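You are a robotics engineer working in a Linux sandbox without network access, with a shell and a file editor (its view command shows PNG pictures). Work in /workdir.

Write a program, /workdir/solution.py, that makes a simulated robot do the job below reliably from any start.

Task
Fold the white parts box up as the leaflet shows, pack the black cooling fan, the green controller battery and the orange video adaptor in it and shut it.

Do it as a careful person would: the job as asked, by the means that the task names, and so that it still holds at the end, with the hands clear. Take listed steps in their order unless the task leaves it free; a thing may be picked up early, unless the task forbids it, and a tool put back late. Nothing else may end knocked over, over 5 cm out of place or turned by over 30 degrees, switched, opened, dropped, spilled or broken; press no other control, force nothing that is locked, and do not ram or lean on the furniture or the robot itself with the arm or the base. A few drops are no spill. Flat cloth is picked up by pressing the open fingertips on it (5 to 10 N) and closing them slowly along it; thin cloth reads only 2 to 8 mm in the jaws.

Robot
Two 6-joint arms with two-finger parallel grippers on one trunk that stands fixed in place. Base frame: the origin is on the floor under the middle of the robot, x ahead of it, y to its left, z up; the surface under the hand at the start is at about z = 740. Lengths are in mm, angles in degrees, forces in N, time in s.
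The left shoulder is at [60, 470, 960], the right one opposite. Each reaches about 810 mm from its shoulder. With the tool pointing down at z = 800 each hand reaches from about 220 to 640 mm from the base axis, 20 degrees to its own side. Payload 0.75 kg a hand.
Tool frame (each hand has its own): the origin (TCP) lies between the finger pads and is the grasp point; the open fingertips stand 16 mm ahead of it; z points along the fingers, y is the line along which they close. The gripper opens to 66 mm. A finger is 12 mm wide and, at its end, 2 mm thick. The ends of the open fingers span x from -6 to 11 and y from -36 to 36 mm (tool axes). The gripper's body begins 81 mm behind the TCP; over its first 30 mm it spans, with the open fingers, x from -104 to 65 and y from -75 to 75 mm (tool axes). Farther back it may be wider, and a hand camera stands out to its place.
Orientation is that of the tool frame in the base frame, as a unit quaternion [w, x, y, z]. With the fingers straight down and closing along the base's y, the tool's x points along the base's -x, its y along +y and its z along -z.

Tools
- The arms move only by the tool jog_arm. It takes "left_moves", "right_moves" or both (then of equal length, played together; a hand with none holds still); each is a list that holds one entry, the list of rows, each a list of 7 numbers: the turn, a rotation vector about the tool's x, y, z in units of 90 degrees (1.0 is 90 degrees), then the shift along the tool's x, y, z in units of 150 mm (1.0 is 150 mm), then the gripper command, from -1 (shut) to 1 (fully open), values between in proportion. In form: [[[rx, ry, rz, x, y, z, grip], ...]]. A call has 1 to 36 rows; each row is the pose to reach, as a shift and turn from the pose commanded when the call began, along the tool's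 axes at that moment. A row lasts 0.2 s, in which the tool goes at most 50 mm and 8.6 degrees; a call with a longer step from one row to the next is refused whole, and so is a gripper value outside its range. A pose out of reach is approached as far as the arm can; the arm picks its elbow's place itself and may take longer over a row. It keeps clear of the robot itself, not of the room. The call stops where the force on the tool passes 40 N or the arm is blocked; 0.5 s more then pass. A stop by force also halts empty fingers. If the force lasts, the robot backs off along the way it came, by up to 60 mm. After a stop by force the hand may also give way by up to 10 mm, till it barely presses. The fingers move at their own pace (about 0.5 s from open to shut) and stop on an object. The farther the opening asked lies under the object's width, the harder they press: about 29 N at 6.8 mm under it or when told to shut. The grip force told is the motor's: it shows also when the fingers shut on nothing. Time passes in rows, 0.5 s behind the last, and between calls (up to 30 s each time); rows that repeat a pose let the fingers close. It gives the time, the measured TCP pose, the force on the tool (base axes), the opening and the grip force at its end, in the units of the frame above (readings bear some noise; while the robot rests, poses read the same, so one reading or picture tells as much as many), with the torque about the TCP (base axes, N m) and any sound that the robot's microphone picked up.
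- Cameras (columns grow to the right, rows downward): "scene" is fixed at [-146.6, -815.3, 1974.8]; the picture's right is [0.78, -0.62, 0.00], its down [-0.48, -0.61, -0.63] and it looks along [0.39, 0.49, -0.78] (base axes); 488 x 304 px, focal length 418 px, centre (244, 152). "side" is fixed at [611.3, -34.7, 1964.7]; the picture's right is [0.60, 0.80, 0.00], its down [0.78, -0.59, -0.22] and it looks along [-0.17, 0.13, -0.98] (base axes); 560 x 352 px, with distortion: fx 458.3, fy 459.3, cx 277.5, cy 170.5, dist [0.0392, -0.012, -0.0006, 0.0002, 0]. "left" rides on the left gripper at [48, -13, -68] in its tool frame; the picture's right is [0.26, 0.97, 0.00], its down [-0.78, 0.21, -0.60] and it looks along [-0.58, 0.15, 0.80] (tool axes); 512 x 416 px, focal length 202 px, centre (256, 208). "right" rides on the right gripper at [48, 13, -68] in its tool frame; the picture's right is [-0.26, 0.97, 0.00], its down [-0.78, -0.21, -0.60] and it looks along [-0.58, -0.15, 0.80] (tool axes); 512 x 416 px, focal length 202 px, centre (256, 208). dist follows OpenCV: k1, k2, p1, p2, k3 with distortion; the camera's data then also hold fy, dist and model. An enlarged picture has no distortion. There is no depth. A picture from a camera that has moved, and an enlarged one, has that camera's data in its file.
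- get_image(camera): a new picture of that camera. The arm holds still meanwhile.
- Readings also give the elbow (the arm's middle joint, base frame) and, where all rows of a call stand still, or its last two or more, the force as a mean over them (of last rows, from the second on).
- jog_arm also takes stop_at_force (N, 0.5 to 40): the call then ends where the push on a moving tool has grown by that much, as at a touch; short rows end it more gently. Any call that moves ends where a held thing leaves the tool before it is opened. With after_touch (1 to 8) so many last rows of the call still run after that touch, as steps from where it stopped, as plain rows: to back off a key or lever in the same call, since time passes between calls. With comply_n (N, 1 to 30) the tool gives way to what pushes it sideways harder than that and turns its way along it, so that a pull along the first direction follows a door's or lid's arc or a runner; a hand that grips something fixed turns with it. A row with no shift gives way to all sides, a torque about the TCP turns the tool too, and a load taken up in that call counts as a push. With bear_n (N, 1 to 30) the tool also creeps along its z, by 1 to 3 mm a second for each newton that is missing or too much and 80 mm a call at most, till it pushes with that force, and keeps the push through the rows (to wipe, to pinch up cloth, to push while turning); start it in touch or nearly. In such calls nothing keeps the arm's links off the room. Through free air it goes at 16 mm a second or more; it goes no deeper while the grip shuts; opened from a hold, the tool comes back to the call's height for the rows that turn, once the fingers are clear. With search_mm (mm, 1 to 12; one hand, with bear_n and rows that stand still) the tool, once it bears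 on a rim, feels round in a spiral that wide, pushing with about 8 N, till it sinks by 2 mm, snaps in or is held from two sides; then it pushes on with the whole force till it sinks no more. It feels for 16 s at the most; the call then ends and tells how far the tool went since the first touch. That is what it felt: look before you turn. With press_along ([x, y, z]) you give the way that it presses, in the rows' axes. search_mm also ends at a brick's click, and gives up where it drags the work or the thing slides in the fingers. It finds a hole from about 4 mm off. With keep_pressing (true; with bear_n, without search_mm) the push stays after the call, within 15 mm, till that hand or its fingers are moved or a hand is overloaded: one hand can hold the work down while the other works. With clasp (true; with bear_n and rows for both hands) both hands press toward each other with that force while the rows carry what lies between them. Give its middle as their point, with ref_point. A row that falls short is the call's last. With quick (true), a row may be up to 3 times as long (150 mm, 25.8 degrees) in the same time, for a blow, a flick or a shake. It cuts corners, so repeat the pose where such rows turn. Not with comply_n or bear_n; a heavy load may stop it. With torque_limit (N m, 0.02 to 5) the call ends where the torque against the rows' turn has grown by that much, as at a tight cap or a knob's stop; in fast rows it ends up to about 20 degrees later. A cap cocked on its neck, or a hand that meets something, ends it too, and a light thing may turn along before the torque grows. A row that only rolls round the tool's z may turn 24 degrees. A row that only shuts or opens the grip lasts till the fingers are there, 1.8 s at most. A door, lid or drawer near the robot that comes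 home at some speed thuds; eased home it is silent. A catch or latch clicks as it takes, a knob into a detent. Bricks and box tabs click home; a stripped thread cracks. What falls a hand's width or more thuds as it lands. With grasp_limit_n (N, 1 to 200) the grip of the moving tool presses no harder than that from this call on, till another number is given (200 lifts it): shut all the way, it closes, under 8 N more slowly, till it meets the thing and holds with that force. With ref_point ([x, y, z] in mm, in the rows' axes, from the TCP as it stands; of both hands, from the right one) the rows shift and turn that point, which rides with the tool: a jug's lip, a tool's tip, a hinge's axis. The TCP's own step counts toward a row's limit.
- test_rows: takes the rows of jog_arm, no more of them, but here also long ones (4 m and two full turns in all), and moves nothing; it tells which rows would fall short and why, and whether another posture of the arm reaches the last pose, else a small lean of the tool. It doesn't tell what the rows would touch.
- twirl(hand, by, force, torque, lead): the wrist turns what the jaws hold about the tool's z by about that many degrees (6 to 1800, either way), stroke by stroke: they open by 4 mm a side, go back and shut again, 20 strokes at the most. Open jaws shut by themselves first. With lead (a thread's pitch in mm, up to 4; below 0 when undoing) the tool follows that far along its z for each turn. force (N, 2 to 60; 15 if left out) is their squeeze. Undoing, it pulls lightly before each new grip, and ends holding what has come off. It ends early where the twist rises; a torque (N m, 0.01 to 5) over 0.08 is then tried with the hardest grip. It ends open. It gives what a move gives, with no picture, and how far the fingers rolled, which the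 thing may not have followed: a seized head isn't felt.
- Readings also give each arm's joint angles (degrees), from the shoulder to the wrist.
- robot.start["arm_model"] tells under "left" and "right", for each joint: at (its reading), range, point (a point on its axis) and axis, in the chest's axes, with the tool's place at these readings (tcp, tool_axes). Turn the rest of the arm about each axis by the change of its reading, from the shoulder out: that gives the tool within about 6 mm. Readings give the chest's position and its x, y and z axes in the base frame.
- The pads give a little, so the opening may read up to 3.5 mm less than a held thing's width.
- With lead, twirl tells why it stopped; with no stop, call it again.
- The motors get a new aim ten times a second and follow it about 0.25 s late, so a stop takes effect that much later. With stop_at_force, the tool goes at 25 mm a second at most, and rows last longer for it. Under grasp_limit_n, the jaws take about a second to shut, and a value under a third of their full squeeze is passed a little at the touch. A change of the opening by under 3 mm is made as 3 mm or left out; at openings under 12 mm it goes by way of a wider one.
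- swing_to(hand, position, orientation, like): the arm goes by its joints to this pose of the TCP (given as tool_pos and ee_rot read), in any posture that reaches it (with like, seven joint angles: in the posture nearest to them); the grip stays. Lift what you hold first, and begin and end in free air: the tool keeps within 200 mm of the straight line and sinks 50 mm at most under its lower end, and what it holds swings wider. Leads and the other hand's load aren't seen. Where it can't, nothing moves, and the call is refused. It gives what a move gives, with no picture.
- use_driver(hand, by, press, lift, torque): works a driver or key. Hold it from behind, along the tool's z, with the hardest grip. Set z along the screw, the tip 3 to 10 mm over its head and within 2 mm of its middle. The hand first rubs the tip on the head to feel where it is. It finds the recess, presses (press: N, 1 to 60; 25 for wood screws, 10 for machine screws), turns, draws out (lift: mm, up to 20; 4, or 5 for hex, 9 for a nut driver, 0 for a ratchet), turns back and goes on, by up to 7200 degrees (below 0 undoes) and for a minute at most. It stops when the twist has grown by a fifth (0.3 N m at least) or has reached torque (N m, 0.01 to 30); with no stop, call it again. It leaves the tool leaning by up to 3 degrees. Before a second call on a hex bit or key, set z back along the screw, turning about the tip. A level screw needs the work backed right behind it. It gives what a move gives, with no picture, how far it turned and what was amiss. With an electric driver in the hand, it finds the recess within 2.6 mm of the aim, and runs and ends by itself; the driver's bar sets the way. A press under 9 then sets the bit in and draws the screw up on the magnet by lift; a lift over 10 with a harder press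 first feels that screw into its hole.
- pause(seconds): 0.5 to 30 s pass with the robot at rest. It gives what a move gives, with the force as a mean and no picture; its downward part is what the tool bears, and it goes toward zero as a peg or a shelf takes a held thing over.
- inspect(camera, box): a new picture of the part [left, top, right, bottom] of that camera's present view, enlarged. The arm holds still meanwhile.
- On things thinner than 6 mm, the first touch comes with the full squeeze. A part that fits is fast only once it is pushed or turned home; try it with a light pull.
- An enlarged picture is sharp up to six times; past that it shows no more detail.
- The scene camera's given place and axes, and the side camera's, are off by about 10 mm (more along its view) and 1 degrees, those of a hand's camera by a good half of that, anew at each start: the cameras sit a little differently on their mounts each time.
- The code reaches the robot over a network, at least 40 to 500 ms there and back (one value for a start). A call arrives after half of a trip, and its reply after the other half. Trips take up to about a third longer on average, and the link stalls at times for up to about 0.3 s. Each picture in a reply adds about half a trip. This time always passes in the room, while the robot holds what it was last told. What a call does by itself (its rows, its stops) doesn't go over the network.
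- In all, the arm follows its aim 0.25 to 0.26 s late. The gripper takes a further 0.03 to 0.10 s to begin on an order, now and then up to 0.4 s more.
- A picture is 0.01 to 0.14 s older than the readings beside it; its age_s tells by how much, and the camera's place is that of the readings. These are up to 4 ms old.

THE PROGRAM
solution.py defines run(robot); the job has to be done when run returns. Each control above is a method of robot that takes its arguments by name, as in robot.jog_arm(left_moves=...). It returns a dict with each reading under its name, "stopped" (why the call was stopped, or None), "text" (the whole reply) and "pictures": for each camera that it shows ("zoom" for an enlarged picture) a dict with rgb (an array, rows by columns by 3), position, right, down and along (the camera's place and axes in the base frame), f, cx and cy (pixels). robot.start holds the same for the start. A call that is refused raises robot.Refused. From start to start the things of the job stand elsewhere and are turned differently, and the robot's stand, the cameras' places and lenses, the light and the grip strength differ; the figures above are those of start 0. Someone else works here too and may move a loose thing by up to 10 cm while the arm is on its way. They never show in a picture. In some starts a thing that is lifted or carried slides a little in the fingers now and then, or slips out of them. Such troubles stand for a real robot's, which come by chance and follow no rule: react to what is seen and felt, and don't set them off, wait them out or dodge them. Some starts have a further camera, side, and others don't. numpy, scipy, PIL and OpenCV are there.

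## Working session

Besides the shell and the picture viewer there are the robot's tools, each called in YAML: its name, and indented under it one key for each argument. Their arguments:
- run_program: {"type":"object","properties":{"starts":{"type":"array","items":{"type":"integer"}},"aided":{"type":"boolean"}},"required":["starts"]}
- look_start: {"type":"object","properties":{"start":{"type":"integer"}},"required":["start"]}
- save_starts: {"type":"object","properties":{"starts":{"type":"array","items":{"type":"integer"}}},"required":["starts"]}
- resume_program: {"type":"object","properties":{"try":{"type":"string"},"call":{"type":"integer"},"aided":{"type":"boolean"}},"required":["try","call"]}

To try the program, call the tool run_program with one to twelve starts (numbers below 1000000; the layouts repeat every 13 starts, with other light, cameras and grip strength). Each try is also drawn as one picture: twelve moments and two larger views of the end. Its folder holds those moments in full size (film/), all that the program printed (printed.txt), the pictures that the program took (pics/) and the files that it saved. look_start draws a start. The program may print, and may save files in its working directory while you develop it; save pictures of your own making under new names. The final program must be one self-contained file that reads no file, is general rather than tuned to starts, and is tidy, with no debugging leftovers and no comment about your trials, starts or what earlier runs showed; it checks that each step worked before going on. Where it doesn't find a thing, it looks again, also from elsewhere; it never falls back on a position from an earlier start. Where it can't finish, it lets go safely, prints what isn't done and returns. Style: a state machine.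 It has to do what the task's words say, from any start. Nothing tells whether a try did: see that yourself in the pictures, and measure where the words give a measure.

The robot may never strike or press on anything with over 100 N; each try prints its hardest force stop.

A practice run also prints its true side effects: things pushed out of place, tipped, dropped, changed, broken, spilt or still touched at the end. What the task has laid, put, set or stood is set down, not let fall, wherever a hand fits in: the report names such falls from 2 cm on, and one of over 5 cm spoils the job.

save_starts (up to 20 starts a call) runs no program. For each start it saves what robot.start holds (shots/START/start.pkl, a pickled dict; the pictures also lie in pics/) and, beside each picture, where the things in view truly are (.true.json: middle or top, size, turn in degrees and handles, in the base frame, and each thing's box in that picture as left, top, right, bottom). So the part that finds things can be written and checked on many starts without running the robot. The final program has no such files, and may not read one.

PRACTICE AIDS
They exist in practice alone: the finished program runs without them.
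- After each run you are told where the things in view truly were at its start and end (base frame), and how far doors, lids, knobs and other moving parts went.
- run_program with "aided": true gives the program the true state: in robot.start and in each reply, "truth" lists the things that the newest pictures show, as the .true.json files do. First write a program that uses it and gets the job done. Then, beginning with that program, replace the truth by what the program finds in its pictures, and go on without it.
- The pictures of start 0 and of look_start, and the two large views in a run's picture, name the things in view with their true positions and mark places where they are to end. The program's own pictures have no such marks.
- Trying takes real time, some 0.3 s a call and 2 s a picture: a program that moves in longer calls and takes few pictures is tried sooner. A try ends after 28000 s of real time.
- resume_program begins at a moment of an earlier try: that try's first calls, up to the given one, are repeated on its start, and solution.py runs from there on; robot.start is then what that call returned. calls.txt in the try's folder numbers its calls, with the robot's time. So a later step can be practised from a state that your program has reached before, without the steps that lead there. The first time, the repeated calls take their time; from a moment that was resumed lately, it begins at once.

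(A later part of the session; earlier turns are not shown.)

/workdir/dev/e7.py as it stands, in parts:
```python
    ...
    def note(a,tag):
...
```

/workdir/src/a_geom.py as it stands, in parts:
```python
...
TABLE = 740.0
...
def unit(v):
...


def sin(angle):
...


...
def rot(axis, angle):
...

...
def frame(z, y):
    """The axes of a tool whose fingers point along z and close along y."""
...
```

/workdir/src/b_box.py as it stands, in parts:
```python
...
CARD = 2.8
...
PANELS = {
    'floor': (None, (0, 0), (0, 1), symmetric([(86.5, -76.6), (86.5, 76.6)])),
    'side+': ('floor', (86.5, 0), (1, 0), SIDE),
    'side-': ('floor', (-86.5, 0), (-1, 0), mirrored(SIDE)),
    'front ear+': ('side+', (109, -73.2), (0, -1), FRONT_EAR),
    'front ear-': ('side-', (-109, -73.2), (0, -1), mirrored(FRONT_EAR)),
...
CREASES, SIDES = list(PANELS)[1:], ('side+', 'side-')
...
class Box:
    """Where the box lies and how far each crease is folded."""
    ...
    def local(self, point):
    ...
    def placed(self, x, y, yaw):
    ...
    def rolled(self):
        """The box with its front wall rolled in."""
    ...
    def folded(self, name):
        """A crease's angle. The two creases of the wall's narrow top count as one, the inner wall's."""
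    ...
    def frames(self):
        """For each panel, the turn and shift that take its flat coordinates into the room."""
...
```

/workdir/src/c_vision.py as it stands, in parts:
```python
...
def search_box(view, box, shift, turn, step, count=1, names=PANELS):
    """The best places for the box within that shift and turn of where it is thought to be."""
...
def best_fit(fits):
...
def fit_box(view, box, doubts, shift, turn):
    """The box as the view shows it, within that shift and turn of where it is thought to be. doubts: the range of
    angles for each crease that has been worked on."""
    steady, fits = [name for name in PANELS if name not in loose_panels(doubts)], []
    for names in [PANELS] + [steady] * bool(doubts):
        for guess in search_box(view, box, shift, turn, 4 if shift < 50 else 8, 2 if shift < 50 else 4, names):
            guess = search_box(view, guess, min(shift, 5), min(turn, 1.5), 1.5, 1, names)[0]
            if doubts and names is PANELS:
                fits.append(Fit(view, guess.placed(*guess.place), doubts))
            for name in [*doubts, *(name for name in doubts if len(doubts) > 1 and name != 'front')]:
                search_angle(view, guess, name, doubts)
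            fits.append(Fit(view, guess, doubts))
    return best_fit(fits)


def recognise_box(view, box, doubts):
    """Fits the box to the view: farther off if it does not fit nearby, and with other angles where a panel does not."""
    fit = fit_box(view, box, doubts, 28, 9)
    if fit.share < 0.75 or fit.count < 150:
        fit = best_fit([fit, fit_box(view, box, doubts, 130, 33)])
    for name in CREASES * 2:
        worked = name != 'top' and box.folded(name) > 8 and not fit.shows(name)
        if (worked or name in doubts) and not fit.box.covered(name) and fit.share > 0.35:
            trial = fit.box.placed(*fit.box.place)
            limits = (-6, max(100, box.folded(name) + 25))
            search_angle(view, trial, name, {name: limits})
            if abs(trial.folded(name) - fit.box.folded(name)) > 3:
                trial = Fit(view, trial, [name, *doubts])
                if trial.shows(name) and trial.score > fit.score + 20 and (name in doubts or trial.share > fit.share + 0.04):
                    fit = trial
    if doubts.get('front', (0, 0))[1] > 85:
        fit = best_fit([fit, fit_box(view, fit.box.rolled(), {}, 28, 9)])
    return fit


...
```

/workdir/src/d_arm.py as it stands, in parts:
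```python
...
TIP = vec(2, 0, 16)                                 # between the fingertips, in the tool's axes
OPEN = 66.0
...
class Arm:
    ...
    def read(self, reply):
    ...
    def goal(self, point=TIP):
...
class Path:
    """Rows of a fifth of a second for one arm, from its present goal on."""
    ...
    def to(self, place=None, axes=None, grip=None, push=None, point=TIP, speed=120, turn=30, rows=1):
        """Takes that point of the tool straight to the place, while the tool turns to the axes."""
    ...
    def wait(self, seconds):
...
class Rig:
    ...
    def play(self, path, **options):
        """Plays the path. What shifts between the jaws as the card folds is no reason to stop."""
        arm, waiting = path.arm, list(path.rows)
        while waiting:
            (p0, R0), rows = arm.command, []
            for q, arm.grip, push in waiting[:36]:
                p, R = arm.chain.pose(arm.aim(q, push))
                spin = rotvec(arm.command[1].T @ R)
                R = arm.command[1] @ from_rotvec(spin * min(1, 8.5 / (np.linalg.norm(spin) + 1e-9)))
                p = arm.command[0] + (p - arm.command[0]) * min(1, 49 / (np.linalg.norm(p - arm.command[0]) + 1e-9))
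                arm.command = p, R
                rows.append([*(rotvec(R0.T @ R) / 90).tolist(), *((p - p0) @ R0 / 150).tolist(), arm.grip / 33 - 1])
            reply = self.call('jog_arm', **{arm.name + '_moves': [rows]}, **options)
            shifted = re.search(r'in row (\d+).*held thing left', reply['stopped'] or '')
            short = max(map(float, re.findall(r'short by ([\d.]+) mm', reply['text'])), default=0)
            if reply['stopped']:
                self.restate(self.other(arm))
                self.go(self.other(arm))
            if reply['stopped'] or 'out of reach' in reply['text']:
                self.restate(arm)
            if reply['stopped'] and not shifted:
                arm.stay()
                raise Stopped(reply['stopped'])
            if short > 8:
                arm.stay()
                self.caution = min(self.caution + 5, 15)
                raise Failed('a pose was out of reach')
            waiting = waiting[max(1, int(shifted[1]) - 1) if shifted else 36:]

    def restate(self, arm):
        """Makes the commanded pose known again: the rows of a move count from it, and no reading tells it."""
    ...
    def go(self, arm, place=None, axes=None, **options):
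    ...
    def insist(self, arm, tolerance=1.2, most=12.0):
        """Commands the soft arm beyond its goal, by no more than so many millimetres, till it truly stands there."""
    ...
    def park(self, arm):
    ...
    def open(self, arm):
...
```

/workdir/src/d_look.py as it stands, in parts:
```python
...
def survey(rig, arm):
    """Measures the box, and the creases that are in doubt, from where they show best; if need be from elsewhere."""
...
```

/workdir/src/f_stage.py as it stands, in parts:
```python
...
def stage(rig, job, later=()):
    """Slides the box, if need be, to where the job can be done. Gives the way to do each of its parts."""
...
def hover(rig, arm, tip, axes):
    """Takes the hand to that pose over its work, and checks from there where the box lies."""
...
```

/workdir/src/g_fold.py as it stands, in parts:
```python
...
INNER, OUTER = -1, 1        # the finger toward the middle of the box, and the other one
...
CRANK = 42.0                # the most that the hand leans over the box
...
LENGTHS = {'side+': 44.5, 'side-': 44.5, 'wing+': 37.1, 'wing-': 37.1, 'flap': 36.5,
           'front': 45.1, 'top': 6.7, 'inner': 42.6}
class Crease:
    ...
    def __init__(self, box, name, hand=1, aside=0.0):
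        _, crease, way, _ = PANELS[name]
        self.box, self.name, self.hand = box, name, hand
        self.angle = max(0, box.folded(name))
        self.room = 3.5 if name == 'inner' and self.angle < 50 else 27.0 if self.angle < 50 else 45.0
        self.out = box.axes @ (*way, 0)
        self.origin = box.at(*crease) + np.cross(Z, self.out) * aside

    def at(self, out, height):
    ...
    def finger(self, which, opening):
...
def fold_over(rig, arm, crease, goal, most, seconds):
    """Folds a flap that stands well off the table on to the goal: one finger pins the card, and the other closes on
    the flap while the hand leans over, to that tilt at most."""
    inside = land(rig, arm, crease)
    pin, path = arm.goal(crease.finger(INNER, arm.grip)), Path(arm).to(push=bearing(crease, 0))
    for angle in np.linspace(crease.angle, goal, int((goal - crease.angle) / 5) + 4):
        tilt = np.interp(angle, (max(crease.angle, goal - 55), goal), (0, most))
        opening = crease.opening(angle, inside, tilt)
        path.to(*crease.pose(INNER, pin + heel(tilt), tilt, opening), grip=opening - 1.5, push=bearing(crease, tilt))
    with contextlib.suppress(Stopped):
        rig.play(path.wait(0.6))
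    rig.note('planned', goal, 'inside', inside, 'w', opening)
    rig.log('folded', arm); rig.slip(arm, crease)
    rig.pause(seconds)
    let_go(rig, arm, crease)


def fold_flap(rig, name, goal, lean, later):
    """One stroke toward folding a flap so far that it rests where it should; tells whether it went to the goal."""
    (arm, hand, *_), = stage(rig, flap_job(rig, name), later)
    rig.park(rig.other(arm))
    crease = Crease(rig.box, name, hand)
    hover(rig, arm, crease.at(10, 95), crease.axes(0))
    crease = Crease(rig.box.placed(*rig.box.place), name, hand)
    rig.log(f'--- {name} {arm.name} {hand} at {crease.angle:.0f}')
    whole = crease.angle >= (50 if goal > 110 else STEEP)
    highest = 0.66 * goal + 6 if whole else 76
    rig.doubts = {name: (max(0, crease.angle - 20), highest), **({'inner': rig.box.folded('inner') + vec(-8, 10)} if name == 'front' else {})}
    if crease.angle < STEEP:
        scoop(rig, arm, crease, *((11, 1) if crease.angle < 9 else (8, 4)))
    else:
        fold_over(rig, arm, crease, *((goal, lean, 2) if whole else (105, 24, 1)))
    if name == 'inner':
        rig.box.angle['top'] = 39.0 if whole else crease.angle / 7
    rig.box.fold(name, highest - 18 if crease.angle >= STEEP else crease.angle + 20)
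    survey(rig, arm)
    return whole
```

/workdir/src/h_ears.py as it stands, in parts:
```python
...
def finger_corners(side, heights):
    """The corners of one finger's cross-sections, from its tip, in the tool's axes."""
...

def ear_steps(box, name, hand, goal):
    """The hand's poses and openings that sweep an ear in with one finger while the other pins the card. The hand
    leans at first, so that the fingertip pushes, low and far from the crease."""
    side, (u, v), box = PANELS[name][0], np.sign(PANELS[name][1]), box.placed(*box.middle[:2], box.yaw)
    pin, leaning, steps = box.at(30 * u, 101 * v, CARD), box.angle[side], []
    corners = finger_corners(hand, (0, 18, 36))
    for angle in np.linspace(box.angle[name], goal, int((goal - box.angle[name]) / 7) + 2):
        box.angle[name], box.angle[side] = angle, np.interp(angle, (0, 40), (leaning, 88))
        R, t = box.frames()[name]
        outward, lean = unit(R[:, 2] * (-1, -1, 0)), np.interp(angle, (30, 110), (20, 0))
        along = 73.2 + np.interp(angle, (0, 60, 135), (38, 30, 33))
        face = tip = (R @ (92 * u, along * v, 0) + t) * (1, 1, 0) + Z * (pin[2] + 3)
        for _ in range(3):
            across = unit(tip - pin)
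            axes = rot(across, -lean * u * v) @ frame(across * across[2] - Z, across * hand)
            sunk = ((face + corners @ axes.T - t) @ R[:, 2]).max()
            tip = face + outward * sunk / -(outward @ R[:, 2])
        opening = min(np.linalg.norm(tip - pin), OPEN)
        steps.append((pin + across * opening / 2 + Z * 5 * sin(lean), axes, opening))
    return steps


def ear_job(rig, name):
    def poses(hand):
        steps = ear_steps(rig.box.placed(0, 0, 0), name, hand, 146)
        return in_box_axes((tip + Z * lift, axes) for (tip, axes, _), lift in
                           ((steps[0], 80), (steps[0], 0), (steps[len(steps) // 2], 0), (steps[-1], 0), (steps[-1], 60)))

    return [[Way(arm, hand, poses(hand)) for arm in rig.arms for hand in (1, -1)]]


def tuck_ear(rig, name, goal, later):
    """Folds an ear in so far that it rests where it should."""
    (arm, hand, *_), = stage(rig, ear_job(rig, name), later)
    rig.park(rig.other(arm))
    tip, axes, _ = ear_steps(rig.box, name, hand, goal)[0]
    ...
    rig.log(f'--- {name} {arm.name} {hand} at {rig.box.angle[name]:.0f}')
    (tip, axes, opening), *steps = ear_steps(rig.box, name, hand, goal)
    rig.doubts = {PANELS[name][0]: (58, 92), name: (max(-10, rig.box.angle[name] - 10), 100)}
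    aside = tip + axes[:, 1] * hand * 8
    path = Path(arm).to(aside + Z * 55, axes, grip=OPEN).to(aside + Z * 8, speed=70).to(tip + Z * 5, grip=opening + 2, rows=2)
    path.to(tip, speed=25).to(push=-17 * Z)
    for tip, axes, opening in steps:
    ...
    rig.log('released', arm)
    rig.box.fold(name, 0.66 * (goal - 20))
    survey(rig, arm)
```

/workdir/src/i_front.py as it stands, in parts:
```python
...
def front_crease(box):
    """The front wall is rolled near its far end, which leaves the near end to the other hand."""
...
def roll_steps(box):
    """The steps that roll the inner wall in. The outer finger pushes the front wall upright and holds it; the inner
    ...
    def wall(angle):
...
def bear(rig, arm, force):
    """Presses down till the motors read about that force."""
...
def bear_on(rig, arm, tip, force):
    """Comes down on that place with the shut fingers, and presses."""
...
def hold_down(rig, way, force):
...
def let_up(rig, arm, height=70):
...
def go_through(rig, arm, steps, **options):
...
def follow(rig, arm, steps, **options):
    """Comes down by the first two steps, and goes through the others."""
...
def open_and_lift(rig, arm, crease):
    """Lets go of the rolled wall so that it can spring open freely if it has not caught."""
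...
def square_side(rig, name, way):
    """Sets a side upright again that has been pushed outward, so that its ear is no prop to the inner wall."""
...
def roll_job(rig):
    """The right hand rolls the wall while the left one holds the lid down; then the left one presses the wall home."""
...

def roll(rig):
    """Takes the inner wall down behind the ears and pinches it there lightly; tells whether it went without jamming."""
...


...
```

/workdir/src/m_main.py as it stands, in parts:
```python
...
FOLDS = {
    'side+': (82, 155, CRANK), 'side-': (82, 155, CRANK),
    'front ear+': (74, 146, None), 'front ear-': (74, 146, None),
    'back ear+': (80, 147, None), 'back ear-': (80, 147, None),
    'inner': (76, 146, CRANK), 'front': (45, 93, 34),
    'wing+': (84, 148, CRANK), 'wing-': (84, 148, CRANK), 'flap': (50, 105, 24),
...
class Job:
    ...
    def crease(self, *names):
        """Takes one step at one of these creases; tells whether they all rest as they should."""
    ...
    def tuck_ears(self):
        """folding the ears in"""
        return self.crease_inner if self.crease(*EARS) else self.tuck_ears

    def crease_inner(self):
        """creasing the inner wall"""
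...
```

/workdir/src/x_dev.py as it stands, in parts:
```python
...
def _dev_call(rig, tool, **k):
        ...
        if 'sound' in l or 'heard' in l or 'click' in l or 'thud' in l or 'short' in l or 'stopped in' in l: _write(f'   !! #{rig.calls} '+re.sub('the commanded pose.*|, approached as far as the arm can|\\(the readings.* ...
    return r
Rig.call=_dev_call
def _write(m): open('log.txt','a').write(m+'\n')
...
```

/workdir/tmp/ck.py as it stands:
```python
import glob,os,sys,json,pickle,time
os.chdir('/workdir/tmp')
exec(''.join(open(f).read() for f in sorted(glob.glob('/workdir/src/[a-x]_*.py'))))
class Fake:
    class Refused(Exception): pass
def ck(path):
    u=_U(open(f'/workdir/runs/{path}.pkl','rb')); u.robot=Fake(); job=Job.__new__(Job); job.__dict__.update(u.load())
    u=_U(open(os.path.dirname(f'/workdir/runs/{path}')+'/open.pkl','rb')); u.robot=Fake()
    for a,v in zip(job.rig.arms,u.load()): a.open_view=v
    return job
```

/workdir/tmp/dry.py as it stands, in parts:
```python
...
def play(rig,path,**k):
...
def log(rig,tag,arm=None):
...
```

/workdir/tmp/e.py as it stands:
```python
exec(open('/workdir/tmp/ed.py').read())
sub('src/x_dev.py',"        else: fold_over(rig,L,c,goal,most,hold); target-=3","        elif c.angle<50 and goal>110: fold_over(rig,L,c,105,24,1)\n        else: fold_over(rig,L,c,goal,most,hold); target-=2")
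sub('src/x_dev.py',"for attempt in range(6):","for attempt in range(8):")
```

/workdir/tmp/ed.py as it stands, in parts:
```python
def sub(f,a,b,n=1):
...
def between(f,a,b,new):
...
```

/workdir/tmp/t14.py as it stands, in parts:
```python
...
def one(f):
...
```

```bash
cd /workdir; cat > tmp/e1.py <<'E'
exec(open('/workdir/tmp/ed.py').read())
sub('d_arm.py','''        arm, waiting = path.arm, list(path.rows)
''','''        arm, waiting = path.arm, list(path.rows)
        if not np.any(arm.push) and np.linalg.norm(arm.at() - arm.goal()) > 15:
            self.note('RESTATED', arm.at() - arm.goal())
            self.restate(arm)
''')
sub('g_fold.py',"27.0 if self.angle < 50 else 45.0","27.0 if self.angle < 50 else LENGTHS[name]")
sub('g_fold.py','''    the flap while the hand leans over, to that tilt at most."""''','''    the flap while the hand leans over, to that tilt at most. It leans early, so that it pushes far from the crease."""''')
sub('g_fold.py',"np.interp(angle, (max(crease.angle, goal - 55), goal), (0, most))","np.interp(angle - min(goal, most + 78), (-55, 0), (0, most))")
sub('g_fold.py',"highest = 0.66 * goal + 6 if whole else 76","highest = 0.66 * goal + 6 if whole else 76")
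sub('g_fold.py',"rig.doubts = {name: (max(0, crease.angle - 20), highest), **","rig.doubts = {name: (max(0, crease.angle - 20), highest + 20 * (name == 'inner')), **")
between('h_ears.py','def ear_steps','def ear_job','''def ear_steps(box, name, hand, goal):
    """The hand's poses and openings that sweep an ear in with one finger while the other pins the card; the first
    keeps well off the ear. The hand leans at first, so that the fingertip pushes, low and far from the crease."""
    side, (u, v), box = PANELS[name][0], np.sign(PANELS[name][1]), box.placed(*box.middle[:2], box.yaw)
    pin, leaning, steps = box.at(30 * u, 101 * v, CARD), box.angle[side], []
    corners, angles = finger_corners(hand, (0, 18, 36)), np.linspace(box.angle[name], goal, int((goal - box.angle[name]) / 7) + 2)
    for angle, off in [(angles[0], 11), *((angle, 0) for angle in angles)]:
        box.angle[name], box.angle[side] = angle, leaning if off else np.interp(angle, (0, 40), (leaning, 88))
        R, t = box.frames()[name]
        outward, lean = unit(R[:, 2] * (-1, -1, 0)), np.interp(angle, (30, 110), (20, 0))
        along = 73.2 + np.interp(angle, (0, 60, 135), (38, 30, 33))
        face = tip = (R @ (92 * u, along * v, 0) + t) * (1, 1, 0) + Z * (pin[2] + 3)
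        for _ in range(3):
            across = unit(tip - pin)
            axes = rot(across, -lean * u * v) @ frame(across * across[2] - Z, across * hand)
            sunk = ((face + corners @ axes.T - t) @ R[:, 2]).max()
            tip = face + outward * (off + sunk / -(outward @ R[:, 2]))
        opening = min(np.linalg.norm(tip - pin), OPEN)
        middle = tip - across * opening / 2 if off else pin + across * opening / 2
        steps.append((middle + Z * 5 * sin(lean), axes, opening))
    return steps


''')
sub('h_ears.py',"hand, 146)","hand, 150)")
sub('h_ears.py',"((steps[0], 80), (steps[0], 0),","((steps[0], 80), (steps[0], 0), (steps[1], 0),")
sub('h_ears.py',"    (tip, axes, opening), *steps = ear_steps(rig.box, name, hand, goal)","    (aside, turned, wide), (tip, axes, opening), *steps = ear_steps(rig.box, name, hand, goal)")
sub('h_ears.py','''    aside = tip + axes[:, 1] * hand * 8
    path = Path(arm).to(aside + Z * 55, axes, grip=OPEN).to(aside + Z * 8, speed=70).to(tip + Z * 5, grip=opening + 2, rows=2)
    path.to(tip, speed=25).to(push=-17 * Z)''','''    path = Path(arm).to(aside + Z * 55, turned, grip=wide).wait(0.2).to(aside + Z * 8, speed=70)
    path.to(tip + Z * 5, axes, grip=opening + 2, rows=3).to(tip, speed=25).to(push=-17 * Z)''')
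sub('h_ears.py',"0.66 * (goal - 20)","0.66 * (goal - 26)")
sub('m_main.py',"'side+': (82, 155, CRANK), 'side-': (82, 155, CRANK),","'side+': (81, 149, CRANK), 'side-': (81, 149, CRANK),")
sub('m_main.py',"(74, 146, None), 'front ear-': (74, 146, None)","(74, 149, None), 'front ear-': (74, 149, None)")
sub('m_main.py',"(80, 147, None), 'back ear-': (80, 147, None)","(80, 153, None), 'back ear-': (80, 153, None)")
sub('m_main.py',"'inner': (76, 146, CRANK)","'inner': (76, 149, CRANK)")
sub('m_main.py','''        """folding the ears in"""
''','''        """folding the ears in"""
        if min(self.rig.box.angle[name] for name in SIDES) < 55:
            return self.fold_sides
''')
sub('c_vision.py','''        for guess in search_box(view, box, shift, turn, 4 if shift < 50 else 8, 2 if shift < 50 else 4, names):
            guess = search_box(view, guess, min(shift, 5), min(turn, 1.5), 1.5, 1, names)[0]''','''        for guess in search_box(view, box, shift, turn, 4 if shift < 50 else 8, 2 if shift < 50 else 4, names):
            guess = search_box(view, guess, min(shift, 5), min(turn, 1.5), 1.5, 1, names)[0]''')
sub('c_vision.py','''        fit = best_fit([fit, fit_box(view, box, doubts, 130, 33)])
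''','''        fit = best_fit([fit, fit_box(view, box, doubts, 130, 33)])
    for turn in (60, -60, 120, -120, 180):
        if fit.share < 0.5:
            fit = best_fit([fit, fit_box(view, box.placed(*box.place + (0, 0, turn)), doubts, 130, 33)])
''')
E
cat tmp/ed.py; python3 tmp/e1.py; OMP_NUM_THREADS=1 python3 - <<'E'
exec(open('/workdir/tmp/t14.py').read().split("if __name__")[0])
for f in ('097_start2/v0502','097_start2/v0504','097_start7/v0424','097_start7/v0428'):
    t0=time.time(); print(one('/workdir/runs/'+f+'.pkl'),time.time()-t0)
E
```

```text
def sub(f,a,b,n=1):
    f='/workdir/'+f; s=open(f).read(); assert a in s,(f,a); open(f,'w').write(s.replace(a,b,n))
def between(f,a,b,new):
    f='/workdir/'+f; s=open(f).read(); i=s.index(a); j=s.index(b,i) if b else len(s); open(f,'w').write(s[:i]+new+s[j:])
(np.True_, np.float64(0.20486815415821502), False, "097_start2/v0502 OFF 101 0.20 [113.  34.] 33 {'front': (50, 32), 'inner': (98, -28)} ['front', 'inner', 'side+', 'side-']") 18.939133644104004
(np.True_, np.float64(0.21782178217821782), False, "097_start2/v0504 OFF 110 0.22 [119.  48.] 36 {'side-': (83, 10), 'front': (50, 33), 'inner': (98, -16)} ['front', 'inner', 'side+', 'side-']") 19.27269744873047
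(np.True_, np.float64(0.267578125), False, "097_start7/v0424 OFF 137 0.27 [17.  7.] 90 {'side+': (78, 11), 'front': (52, 38), 'inner': (106, 71)} ['front', 'inner', 'side+', 'side-']") 14.241340398788452
(np.True_, np.float64(0.21301775147928995), False, "097_start7/v0428 OFF 72 0.21 [114.  36.] 34 {'side-': (83, -19), 'front': (52, -12), 'inner': (106, -30)} ['front', 'inner', 'side+', 'side-']") 18.307071685791016Traceback (most recent call last):
  File "/workdir/tmp/e1.py", line 2, in <module>
    sub('d_arm.py','''        arm, waiting = path.arm, list(path.rows)
    ~~~^^^^^^^^^^^^^^^^^^^^^^^^^^^^^^^^^^^^^^^^^^^^^^^^^^^^^^^^^^^^^^^
    ''','''        arm, waiting = path.arm, list(path.rows)
    ^^^^^^^^^^^^^^^^^^^^^^^^^^^^^^^^^^^^^^^^^^^^^^^^^^^^^^^
    ...<2 lines>...
                self.restate(arm)
                ^^^^^^^^^^^^^^^^^
    ''')
    ^^^^
  File "<string>", line 2, in sub
FileNotFoundError: [Errno 2] No such file or directory: '/workdir/d_arm.py'
```

```bash
cd /workdir; sed -i "s/^sub('\([a-m]_\)/sub('src\/\1/; s/^between('\([a-m]_\)/between('src\/\1/" tmp/e1.py; python3 tmp/e1.py; python3 - <<'E'
exec(open('/workdir/tmp/ed.py').read())
sub('src/c_vision.py','''    for turn in (60, -60, 120, -120, 180):
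        if fit.share < 0.5:
            fit = best_fit([fit, fit_box(view, box.placed(*box.place + (0, 0, turn)), doubts, 130, 33)])
''','''    if fit.share < 0.5:
        fit = best_fit([fit, fit_box(view, box, doubts, 130, 180)])
''')
E
OMP_NUM_THREADS=1 python3 - <<'E'
exec(open('/workdir/tmp/t14.py').read().split("if __name__")[0])
for f in ('097_start2/v0502','097_start2/v0504','097_start7/v0424','097_start7/v0428'):
    t0=time.time(); print(one('/workdir/runs/'+f+'.pkl'),time.time()-t0)
E
cat src/j_lid.py src/k_pack.py
```

```text
(np.False_, np.float64(0.8858560794044665), True, None) 20.927885055541992
(np.True_, np.float64(0.21782178217821782), False, "097_start2/v0504 OFF 110 0.22 [119.  48.] 36 {'side-': (83, 10), 'front': (50, 33), 'inner': (98, -16)} ['front', 'inner', 'side+', 'side-']") 22.97815179824829
(np.False_, np.float64(0.8713592233009708), True, None) 21.784222841262817
(np.False_, np.float64(0.8906560636182903), True, None) 20.42238450050354


# ---------------------------------------------------------------- the lid

def on_lid(box, back, lid, u, along, inward):
    """The point so far along the lid from its crease and so far to its inner side, for these angles."""
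    return box.at(u, 76.6 + 45.1 * cos(back) + along * cos(back + lid) - inward * sin(back + lid),
                  CARD / 2 + 45.1 * sin(back) + along * sin(back + lid) + inward * cos(back + lid))


def lid_turn(box):
    """How far the lid has turned from the table."""
    return box.angle['back'] + box.angle['lid']


def lift_steps(box, side, hand):
    """The steps that lift the lid off the table by one of its wings, and let it come to rest."""
    def step(angle, opening, inward=14):
        axes = leaning(box, np.interp(angle, (0, 70), (10, -15)), hand)
        return on_lid(box, angle, 0, 82 * side, 75 + angle / 70, inward), axes, opening, np.zeros(3)

    first = max(0, box.angle['back'])
    angles = [*np.linspace(first, 70, 8), 58, 46, 38]
    return [step(first, 30, 75), step(first, 30), *(step(angle, 0) for angle in angles), step(38, 30), step(38, 30, 80)]


def pushing(box, hand, turn):
    """The pose in which the fingers stand behind the lid when it has turned that far from the table."""
    back = np.interp(turn, (0, 60, 100), (0, 60, 91))
    along, inward = np.interp(turn, (50, 110), (105, 65)), np.interp(turn, (90, 170), (-6, -2))
    return on_lid(box, back, turn - back, 0, along, inward), leaning(box, np.interp(turn, (50, 120), (50, 35)), hand)


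def push_steps(box, hand, last):
    """The steps that take the hand behind the lid and push it till it has turned that far from the table."""
    first = min(lid_turn(box), last)
    tip, axes = pushing(box, hand, first)
    edge = box.local(on_lid(box, box.angle['back'], box.angle['lid'], 0, 143, 0))
    behind = box.at(0, max(edge[1], box.local(tip)[1]) + 22, tip[2] - TABLE - 12)
    poses = [(behind + Z * 90, axes), (behind, axes)]
    poses += [pushing(box, hand, turn) for turn in np.linspace(first, last, int((last - first) / 8) + 2)]
    return [(*pose, 50, np.zeros(3)) for pose in poses]


def pushing_ways(rig, first, last):
    box = Box(0, 0, 0)
    box.fold('back', first)
    return [Way(rig.left, hand, in_box_axes([*steps[:2], *steps[:1:-4][::-1]]), Y)
            for hand in (-1, 1) for steps in [push_steps(box, hand, last)]]


def raise_job(rig):
    """The left hand lifts the lid and pushes it up while the right one holds the floor down."""
    lifting = [Way(rig.left, how, in_box_axes(lift_steps(Box(0, 0, 0), *how)[::3]), Y)
               for how in itertools.product((-1, 1), (1, -1))]
    pinning = [way for way in pinning_ways(rig.right, (0, -15), (-25, -15), -Y) if way.poses[0][1][0, 1] < 0]
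    return [lifting, pushing_ways(rig, 16, 102), pinning]


def raise_back(rig, later):
    """Folds the back wall up, with the lid on it."""
    arm, (lifting, pushes, pinning) = rig.left, stage(rig, raise_job(rig), later)
    rig.log(f'--- raise {lifting.how} {pushes.how}')
    rig.park(rig.right)
    hover(rig, arm, *lift_steps(rig.box, *lifting.how)[0][:2])
    hold_down(rig, pinning, 17)
    if rig.box.angle['back'] < 12:
        rig.doubts = {'back': (0, 40)}
        follow(rig, arm, lift_steps(rig.box, *lifting.how), grasp_limit_n=8)
        rig.log('lifted', arm)
        rig.box.fold('back', 17)
        survey(rig, arm)
    if rig.box.angle['back'] >= 12:
        steps, rig.doubts = push_steps(rig.box, pushes.how, 102), {'back': (10, 64), 'lid': (-4, 20)}
        follow(rig, arm, steps, grasp_limit_n=200)
        rig.log('up', arm)
        path = Path(arm).wait(1)
        for tip, axes, *_ in [*steps[-2:2:-1], *steps[1::-1]]:
            path.to(tip, axes)
        rig.play(path)
        rig.box.fold('back', 40)
    let_up(rig, rig.right)
    rig.park(rig.right)
    survey(rig, arm)


def tucking(box):
    """The right hand's poses for shutting: as a stop at the front wall, ahead of the flap, pushing it in, and holding
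    it in."""
    low, high = leaning(box, -45, 1), leaning(box, -13, 1)
    return [(box.at(0, -82, 30), low), (box.at(0, -105, 58), high), (box.at(0, -71, 58), high), (box.at(0, -71, 48), high)]


def shut_job(rig):
    """The left hand pushes the lid over while the right one tucks the flap in."""
    return [pushing_ways(rig, 38, 180)[:1], [Way(rig.right, None, in_box_axes(tucking(Box(0, 0, 0))), -Y)]]


def shut_lid(rig):
    """Pushes the lid over, bends the flap in behind the front wall, and presses the lid down."""
    (left, right), ((_, hand, *_), _) = rig.arms, stage(rig, shut_job(rig))
    rig.log('--- shut')
    rig.park(left)
    stop, axes = tucking(rig.box)[0]
    hover(rig, right, stop + rig.box.axes @ (0, -35, 50), axes)
    box, back = rig.box, rig.box.axes @ -Y
    (stop, _), ahead, (bent, _), (held, _) = tucking(box)
    rig.play(Path(right).to(stop + back * 15, grip=50).to(stop, speed=40))
    rig.doubts = {'back': (40, 94), 'lid': (0, 98)}
    follow(rig, left, push_steps(box, hand, 159), grasp_limit_n=200)
    rig.log('over', left)
    rig.play(Path(right).by(back * 23 + Z * 5, speed=60).to(*ahead))
    for short in (14, 6, 0):
        rig.go(right, bent + back * short, speed=20)
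        rig.insist(right)
        rig.log('flap', right)
    rig.go(left, *pushing(box, hand, 164), rows=3)
    rig.play(Path(right).to(held, speed=20).to(push=-8 * Z))
    rig.log('pinned', right)
    rig.play(Path(left).to(*pushing(box, hand, 168), rows=3).wait(0.4).to(*pushing(box, hand, 173), rows=3).wait(0.4))
    rig.log('entered', left)
    right.trim = np.zeros(6)
    rig.play(Path(right).to(push=np.zeros(3)).by(back * 6 + Z * 3).by(back * 40).by(Z * 40))
    for turn in range(176, 190, 2):
        rig.play(Path(left).to(*pushing(box, hand, turn), rows=2).wait(0.2))
        rig.log(f'down {turn} {left.at()[2] - TABLE:.1f}', left)
        if left.at()[2] < TABLE + 50.5:
            break
    rig.play(Path(left).wait(2).by(Z * 80, speed=50))
    box.angle.update({'back': 90, 'lid': 90, 'flap': 90, 'wing+': 90, 'wing-': 90})
    rig.park(right)
    survey(rig, left)


# ---------------------------------------------------------------- moving the things

# A hold on a thing: the arm, the yaw that the hand takes it to have, how far the hand leans back along that yaw, and
# which way round the hand is.
Grip = collections.namedtuple('Grip', 'arm yaw lean hand')
MOST_LEAN = 20      # with more, the hand in the box would touch the front wall


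def holding(middle, grip):
    """The pose of a hand that holds a thing across its width."""
    along = rot(Z, grip.yaw) @ X
    axes = frame(along * sin(grip.lean) - Z * cos(grip.lean), np.cross(Z, along) * grip.hand)
    return middle + Z * (3 + 4 * sin(grip.lean)) + along * (4 - 10 * (grip.lean > 30)) * sin(grip.lean), axes


def obstacles(rig, item):
    """The other things, and what stands up of the box, as spheres."""
    box = rig.box.spheres()
    return np.vstack([box[box[:, 2] > TABLE + 8]] + [other.spheres() for other in rig.items.values() if other.name != item.name])


def gripping(rig, item, middle, grip, opening):
    """The posture in which the hand holds the thing there, if it has room to come and go; else None."""
    arm, (tip, axes) = grip.arm, holding(middle, grip)
    if np.linalg.norm(tip - 216 * axes[:, 2] - arm.true.points[1]) > FULL_STRETCH:
        return None
    postures, things = [arm.posture(tip + Z * lift, axes) for lift in (0, 35, 75)], obstacles(rig, item)
    for q in postures:
        if q is None or arm.true.margin(q) < 4 or q[4] < 12:
            return None
        if gap(arm.spheres(q, opening)[:-16], things) < -2 or rig.room_gap(arm, *arm.true.pose(q)) < 6:
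            return None
    return postures[0]


def grips(rig, item, arms, skews=(0,)):
    """The holds that can be had on the thing where it lies, with their postures, the plainest first."""
    for skew, lean, arm, turn, hand in itertools.product(skews, range(0, 41, 10), arms, range(0, 360, item.symmetry), (1, -1)):
        grip = Grip(arm, item.yaw + turn + skew, lean, hand)
        q = gripping(rig, item, item.middle, grip, OPEN if skew else item.width + 18)
        if q is not None:
            yield grip, q


def approach(rig, name, choose):
    """Brings a hand over the thing and looks at it from there, till it lies where the hand expects it.
    choose: gives the grip for the thing, and where to take it; or None."""
    for _ in range(5):
        item = rig.items[name]
        choice = choose(item)
        if choice is None:
            return None
        arm, (tip, axes) = choice[0].arm, holding(item.middle, choice[0])
        rig.park(rig.other(arm))
        rig.open(arm)
        rig.reach(arm, tip + Z * 75, axes)
        if name not in note_items(rig, rig.view(arm)):
            find_thing(rig, name)
            rig.park(rig.other(arm))
            rig.reach(arm, tip + Z * 75, axes)
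        now = rig.items[name]
        turned = wrap(now.yaw - item.yaw, item.symmetry)
        if np.linalg.norm(now.middle - item.middle) < 8 and abs(turned) < 8:
            return choice[0]._replace(yaw=choice[0].yaw + turned), *choice[1:]
    raise Failed(f'the {name} does not stay where it is')


def carrying_height(rig, item, arm, poses):
    """The least height at which the hand takes the thing from one pose to the other, clear of all else."""
    things = obstacles(rig, item)
    for lift in (26, 58, 110, 180):
        start, end = (arm.posture(tip + Z * lift, axes) for tip, axes in poses)
        if start is not None and end is not None:
            load = np.c_[(item.spheres()[:, :3] - poses[0][0]) @ poses[0][1] + TIP, item.spheres()[:, 3]]
            for q in np.linspace(start, end, 25):
                p, R = arm.true.pose(q)
                carried = np.c_[p + load[:, :3] @ R.T, load[:, 3]]
                if gap(carried, things) < 1 or carried[:, 2].min() < TABLE + 25 or rig.clearance(arm, q, things, item.width) < 0:
                    break
            else:
                return lift
    raise Unreachable(f'there is no clear way for the {item.name}')


def carry(rig, name, grip, middle, yaw):
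    """Takes the thing up, and sets it down there with the hand at that yaw."""
    item, arm = rig.items[name], grip.arm
    (tip, axes), (goal, goal_axes) = poses = holding(item.middle, grip), holding(middle, grip._replace(yaw=yaw))
    lift, skew = carrying_height(rig, item, arm, poses), abs(wrap(grip.yaw - item.yaw, item.symmetry))
    opening = OPEN if skew > 5 else item.width + 18
    rig.log(f'--- carry {name} {arm.name} lean {grip.lean} skew {skew:.0f} lift {lift} to {middle[:2]}')
    rig.play(Path(arm).to(tip + Z * 30, axes, grip=opening).to(tip, speed=50).wait(0.2))
    rig.play(Path(arm).to(grip=0).wait(0.6).by(Z * 12, speed=50), grasp_limit_n=20)
    rig.log('taken', arm)
    held = -6 < arm.opening - item.width < 3 + skew / 2
    if held:
        rig.play(Path(arm).to(tip + Z * lift).swing(arm.posture(goal + Z * lift, goal_axes)))
        rig.log('carried', arm)
        if arm.opening > item.width - 10:
            rig.play(Path(arm).to(goal + Z * 6, speed=70).to(goal - Z, speed=25).wait(0.2))
            rig.log('down', arm)
            rig.items[name] = Item(name, *middle[:2], yaw + item.yaw - grip.yaw, middle[2] - TABLE)
    else:
        rig.go(arm, tip, speed=50)
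    path = Path(arm).to(grip=max(arm.opening, item.width) + 10).wait(0.6)
    rig.play(path.by(Z * np.clip(TABLE + 80 - arm.goal()[2], 0, 80), speed=90).to(grip=OPEN).wait(0.4), grasp_limit_n=200)
    if name not in note_items(rig, rig.view(arm)):
        find_thing(rig, name)


def free_spots(rig, item, arm):
    """Spots on the table, clear of the box and of all that shows there, the best for laying a thing aside first."""
    wanted = vec(330, -250 if arm is rig.right else -110, TABLE)
    spots = np.array([wanted + (x, y, 0) for x in range(-45, 151, 15) for y in range(-75, 166, 15)])
    disc = np.array([(x, y, 0) for x in range(-42, 43, 3) for y in range(-42, 43, 3) if np.hypot(x, y) < 43])
    postures = viewpoints(rig, arm, wanted + (40, 30, 0), 280, 380, 20)
    postures.sort(key=lambda q: apart(q, arm.q) / 1000 - np.mean(arm.foreseen(q).sample(arm.open_view.usable, arm.foreseen(q).project(spots), 0)))
    for view in visit(rig, arm, postures, 1):
        busy = np.float32((np.linalg.norm(view.slope, axis=2) > 0.5) | (view.usable == 0))
        costs = 4000 * (1 - view.sample(1 - busy, view.project(spots[:, None] + disc), 0).mean(1))
        costs += np.linalg.norm(spots - wanted, axis=1) + 3 * np.maximum(spots[:, 1] - wanted[1] - 35, 0)
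        others = [other.middle for other in rig.items.values() if other.name != item.name]
        return [spot for spot in spots[np.argsort(costs)] if all(np.linalg.norm(spot - other) > 88 for other in others)
                and distance_to(Item(item.name, *spot[:2], 0), footprint(rig.box), rig.box.place) > 55]
    return []


def clear_away(rig, name):
    """Lays a thing aside, where the right hand reaches it well and it is not in the box's way."""
    spots = {}

    def choose(item):
        for skews, arm in itertools.product(((0, 15, -15), (28, -28, 40, -40)), (rig.right, rig.left)):
            for grip, q in itertools.islice(grips(rig, item, [arm], skews), 4):
                if arm not in spots:
                    rig.park(rig.other(arm))
                    spots[arm] = free_spots(rig, item, arm)
                turns = wrap(90 - item.yaw, item.symmetry), 0, 30, -30, 60, -60, 90, -90
                for spot, turn in itertools.product(spots[arm][:120], turns):
                    there = gripping(rig, item, spot, grip._replace(yaw=grip.yaw + turn), item.width + 10)
                    if there is not None and np.abs(there - q).max() < 130:
                        return grip, spot, grip.yaw + turn
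        return None

    choice = approach(rig, name, choose)
    if choice is None:
        raise Failed(f'no hand can lay the {name} aside')
    carry(rig, name, *choice)


def pack_job(rig):
    """The right hand sets each thing into its place."""
    def way(slot, grip):
        tip, axes = holding(vec(*slot, CARD), grip)
        return Way(rig.right, None, [(tip + Z * lift, axes) for lift in (0, 75)], -Y)

    return [[way(slot, Grip(rig.right, 90, lean, hand)) for lean in range(0, MOST_LEAN + 1, 10) for hand in (1, -1)]
            for *_, slot in THINGS.values()]


def in_its_place(item, box):
    return np.linalg.norm(box.local(item.middle)[:2] - item.slot) < 12 and abs(wrap(item.yaw - box.yaw - 90, item.symmetry)) < 20


def pack(rig, name):
    """Sets a thing into its place in the box, or lays it where it can be taken for that."""
    def choose(item):
        middle, yaw, choices = rig.box.at(*item.slot, CARD), rig.box.yaw + 90, []
        for grip, q in grips(rig, item, [rig.right]):
            there = gripping(rig, item, middle, grip._replace(yaw=yaw), item.width + 10)
            if there is not None and grip.lean <= MOST_LEAN:
                choices.append((grip.lean + np.abs(there - q).max() / 10, grip))
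        return (min(choices, key=lambda choice: choice[0])[1], middle, yaw) if choices else None

    choice = approach(rig, name, choose)
    if choice is None:
        clear_away(rig, name)
    else:
        carry(rig, name, *choice)
```

```bash
cd /workdir; cat > tmp/t31.py <<'E'
exec(open('tmp/ck.py').read())
b=Box(0,0,0); b.angle.update(front=52,top=30,inner=52)
c=front_crease(b)
for tip,axes,w,push in roll_steps(b)[5:]:
    print('  outer',tip+axes@(c.finger(OUTER,w)-TIP)-Z*TABLE,'inner',tip+axes@(c.finger(INNER,w)-TIP)-Z*TABLE,'w',round(w,1),'tilt',round(np.degrees(np.arcsin(axes[1,2]))),push)
E
python3 tmp/t31.py; grep -h -E "rolling" runs/093_start9/log.txt | tail -7 | sed -e 's/  */ /g' | cut -c1-170; grep -B9 -m1 "pinched" runs/097_start2/log.txt | sed -e 's/  */ /g' | cut -c1-170
```

```text
  outer [ 48.  -76.   39.4] inner [ 48.  -27.   83.6] w 66.0 tilt 42 [-0.  7. -2.]
  outer [ 48.  -76.   39.4] inner [ 48.  -44.8  67.5] w 42 tilt 42 [-0.  7. -2.]
  outer [ 48.  -78.   28.5] inner [ 48.  -46.5  56.9] w 42.4 tilt 42 [-0.   3.9 -7. ]
  outer [ 48.  -78.9  24. ] inner [ 48.  -45.5  51.9] w 43.5 tilt 40 [-0.  1. -7.]
  outer [ 48. -80.  24.] inner [ 48.  -45.5  46.9] w 41.4 tilt 34 [-0.  0. -7.]
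  outer [ 48. -80.  24.] inner [ 48.  -46.3  42. ] w 38.2 tilt 28 [-0.  0. -7.]
  outer [ 48.  -79.2  24. ] inner [ 48.  -47.8  37.3] w 34.0 tilt 23 [-0.   1.2 -7. ]
  outer [ 48. -78.  24.] inner [ 48.  -50.2  32.9] w 29.2 tilt 18 [-0.   3.2 -7. ]
  outer [ 48. -78.  24.] inner [ 48.  -53.1  29.1] w 25.4 tilt 12 [-0.  5. -7.]
  outer [ 48. -78.  24.] inner [ 48.  -56.7  25.8] w 21.4 tilt 5 [-0.  5. -7.]
  outer [ 48.  -78.   23.9] inner [ 48.  -60.7  23.3] w 17.3 tilt -2 [-0.  5. -7.]
  outer [ 48.  -78.   21.8] inner [ 48.  -65.1  21.3] w 12.9 tilt -2 [-0.  5. -7.]
  outer [ 48.  -78.   20.4] inner [ 48.  -69.7  20.2] w 8.3 tilt -2 [-0.  5. -7.]
1240s #479 rolling: [390, -18, 741] -15 side+=84 front ear+=89 front ear-=89 front=87 top=44 inner=83 | r e[-1.4 0.2 -1.3] F[-6 -6 7] w34.0 g0.7 || e[ 2. 0.1 -0.2] F[-2 1
1242s #480 rolling: [390, -18, 742] -15 top=46 inner=89 | r e[-1.4 0.4 -0.8] F[-6 -8 6] w28.9 g2.5 || e[ 2. 0.1 -0.2] F[-2 2 16]
1247s #485 rolling: [391, -16, 742] -15 side+=87 top=60 inner=86 | r e[-1. 1.8 -1.8] F[-2 -4 6] w24.8 g1.6 || e[ 2.8 1.3 -0.2] F[ 3 -1 10]
1252s #490 rolling: [391, -16, 742] -15 top=63 inner=94 | r e[-1.3 1.9 -2.3] F[ -6 -10 4] w20.0 g2.5 || e[ 2.9 1.3 -0.3] F[-3 2 15]
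1252s #491 rolling: [391, -16, 742] -15 front=89 top=66 inner=99 | r e[-1.2 2. -2.1] F[ -7 -12 5] w17.0 g2.9 || e[ 3. 1.3 -0.3] F[-4 2 14]
1258s #496 rolling: [392, -16, 742] -15 top=70 inner=104 | r e[-0.9 2.3 -1.8] F[7 5 0] w12.6 g3.1 || e[ 3.2 1.3 -0.2] F[ 6 -2 14]
1259s #497 rolling: [392, -16, 742] -15 inner=111 | r e[-1. 3. -0.7] F[ 5 5 -2] w9.2 g4.3 || e[ 3.1 1.3 -0.2] F[ 4 -2 13]
1148s see #434 n324 0.85 d[ 2.3 -0. ] -0.6 side-=83+1 
1148s #434 --- roll: [339, 46, 742] -15 
1153s see #436 hov n183 0.85 d[ 1.8 -0.7] -0.4 
1158s #437 squared: [340, 46, 742] -15 side+=82 front ear+=80 front=48 | l e[ 0.7 1.2 -1.2] F[ 1 -2 -6] w43.8 g0.0
1164s see #439 hov n162 0.80 d[1.8 1. ] -0.4 
1168s #440 squared: [339, 46, 742] -15 | l e[-0.4 0.3 -0.5] F[ 0 -1 -6] w43.8 g0.1
1175s #443 held: [340, 46, 742] -15 | l e[ 0.3 -0.8 -1. ] F[-2 -1 13] w0.0 g25.7
1178s see #445 hov n159 0.71 d[-0.1 -0.8] -0.4 
 !! #453 stopped in row 3 (right hand): the held thing left the tool; F[-1.7 2.3 3.5] [0.5 0.5 1.4]
1202s #460 pinched: [340, 47, 742] -15 side+=88 front ear+=90 front ear-=90 front=91 top=56 inner=121 | r e[-2.4 3.3 2.1] F[ 6 11 -5] w8.8 g12.9 || e[ 0.9 0. -1.3] F[ 0 -
```

```bash
cd /workdir; cat > tmp/e2.py <<'E'
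exec(open('/workdir/tmp/ed.py').read())
between('src/i_front.py','def roll(rig):',None,'''def roll(rig, steps):
    """Takes the inner wall down behind the ears and holds it there lightly; tells whether it went without jamming."""
    arm = rig.right
    follow(rig, arm, steps[:-7], grasp_limit_n=200)
    for step in steps[-7:]:
        go_through(rig, arm, [step])
        if (arm.at() - arm.goal())[2] > 6:
            rig.log('jammed', arm)
            return False
    rig.log('pinched', arm)
    return arm.opening < 16


def press_home(rig, way, holding):
    """Takes the left hand from the lid to the ridge of the rolled wall, and presses there till the tabs click.
    holding: the right hand's last steps of the roll, if it holds the wall. Taken again, they draw the tabs along the
    floor to their slots."""
    (left, right), box = rig.arms, rig.box
    before = right.at()
    let_up(rig, left)
    if holding:
        box.middle += box.axes @ (box.local(right.at())[0] - box.local(before)[0], np.clip(box.local(right.at())[1] + 73.2, -10, 10), 0)
    _, *route, ridge = (box.at(*tip) for tip, _ in way.poses)
    rig.play(Path(left).to(route[1]).to(route[2]))
    for aside, tighter in ((0, 0), (3.5, 1.5), (-3.5, 1.5), (0, 3)):
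        if rig.clicks < 2:
            spot = ridge + box.axes[:, 1] * aside
            rig.go(left, spot + Z * 14, speed=80)
            rig.insist(left)
            bear_on(rig, left, spot, 14)
            for force in (20, 26):
                if rig.clicks < 2 and left.at()[2] > spot[2] - 6:
                    bear(rig, left, force)
                    rig.log(f'pressed {force}', left)
                    for tip, axes, opening, push in holding * (rig.clicks < 2):
                        go_through(rig, right, [(tip, axes, opening - tighter, push)])
                        rig.log('eased', right)
            let_up(rig, left, 16)
    rig.play(Path(left).to(route[2]).to(route[1]))


def roll_wall(rig):
    """Rolls the inner wall in over the ears and presses it till its tabs click into the floor."""
    (left, right), (_, seating, *squaring) = rig.arms, stage(rig, roll_job(rig))
    rig.log('--- roll')
    is_open = rig.box.folded('inner') < 150
    for name, way in zip(SIDES, squaring if is_open else ()):
        square_side(rig, name, way)
    rig.park(right)
    hold_down(rig, seating, 14)
    if is_open:
        hover(rig, right, *roll_steps(rig.box)[0][:2])
        rig.clicks, rig.doubts = 0, {'front': (36, 88), 'inner': (68, 120), 'side+': (64, 92), 'side-': (64, 92)}
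        steps = roll_steps(rig.box)
        if roll(rig, steps):
            with contextlib.suppress(Failed):
                press_home(rig, seating, steps[-2:])
            let_up(rig, left, 30)
        open_and_lift(rig, right, front_crease(rig.box))
    else:
        press_home(rig, seating, [])
    let_up(rig, left, 70 * bool(np.any(left.push)))
    rig.park(left)
    if rig.clicks >= 2:
        rig.box, rig.doubts = rig.box.rolled(), {}
    survey(rig, right)
''')
sub('src/x_dev.py',"    return r\nRig.call","""    rest=[l for l in r['text'].split('\\n') if not re.match(r'(time_s|left_|right_|chest|truth)',l) and len(l)<400]
    if tool!='get_image': open('texts.txt','a').write(f'#{rig.calls} '+' | '.join(rest)[:400]+'\\n')
    return r\nRig.call""")
E
python3 tmp/e2.py; cat dev/mk.sh; ls dev; (time OMP_NUM_THREADS=1 python3 tmp/dry.py 2 9 10) 2>&1 | tail -12 | cut -c1-250
```

```text
#!/bin/bash
cd /workdir; cat src/[a-x]_*.py "$@" > solution.py; python3 -m py_compile solution.py
body.py
dry.py
e1.py
e10.py
e11.py
e12.py
e2.py
e3.py
e4.py
e5.py
e6.py
e7.py
e8.py
e9.py
f1.py
f10.py
f11.py
f12.py
f13.py
f14.py
f15.py
f16.py
f2.py
f3.py
f4.py
f5.py
f6.py
f7.py
f8.py
f9.py
g1.py
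g2.py
kin.py
lib.py
mk.sh
model.py
none.py
r1.py
r2.py
r3.py
rl.py
2: 24s [Rpush [544. 300. 177.]]; [Lpush [495. 302. 177.]]; [Lpinch [450. 300. 195.]]; [Lpinch [405. 345. 195.]]; [Lpinch [405. 285. 205.]]; carry battery R lean 0 skew 0 lift 26 to [ 330. -250.]; carry fan R lean 0 skew 0 lift 26 to [ 420. -250.]; [L
9: 20s carry fan R lean 40 skew 15 lift 58 to [ 330. -250.]; [Lpush [407. 204. 166.]]; [Lpinch [405. 270. 165.]]; [Lpinch [390. -15. 340.]]; roll; [Lpinch [390.  15. 355.]]; raise (-1, 1) -1; [Lpinch [375. -30. 355.]]; carry battery R lean 0 skew 0 l
10: 18s carry adaptor R lean 40 skew 28 lift 26 to [ 330. -250.]; [Lpush [421. 190.  15.]]; [Lpinch [420. 225. -30.]]; carry battery R lean 0 skew 0 lift 26 to [ 420. -250.]; [Lpinch [405. -30. -15.]]; roll; [Lpinch [405.   0.   0.]]; raise (-1, 1) -

real	0m38.082s
user	1m0.121s
sys	0m1.302s
```

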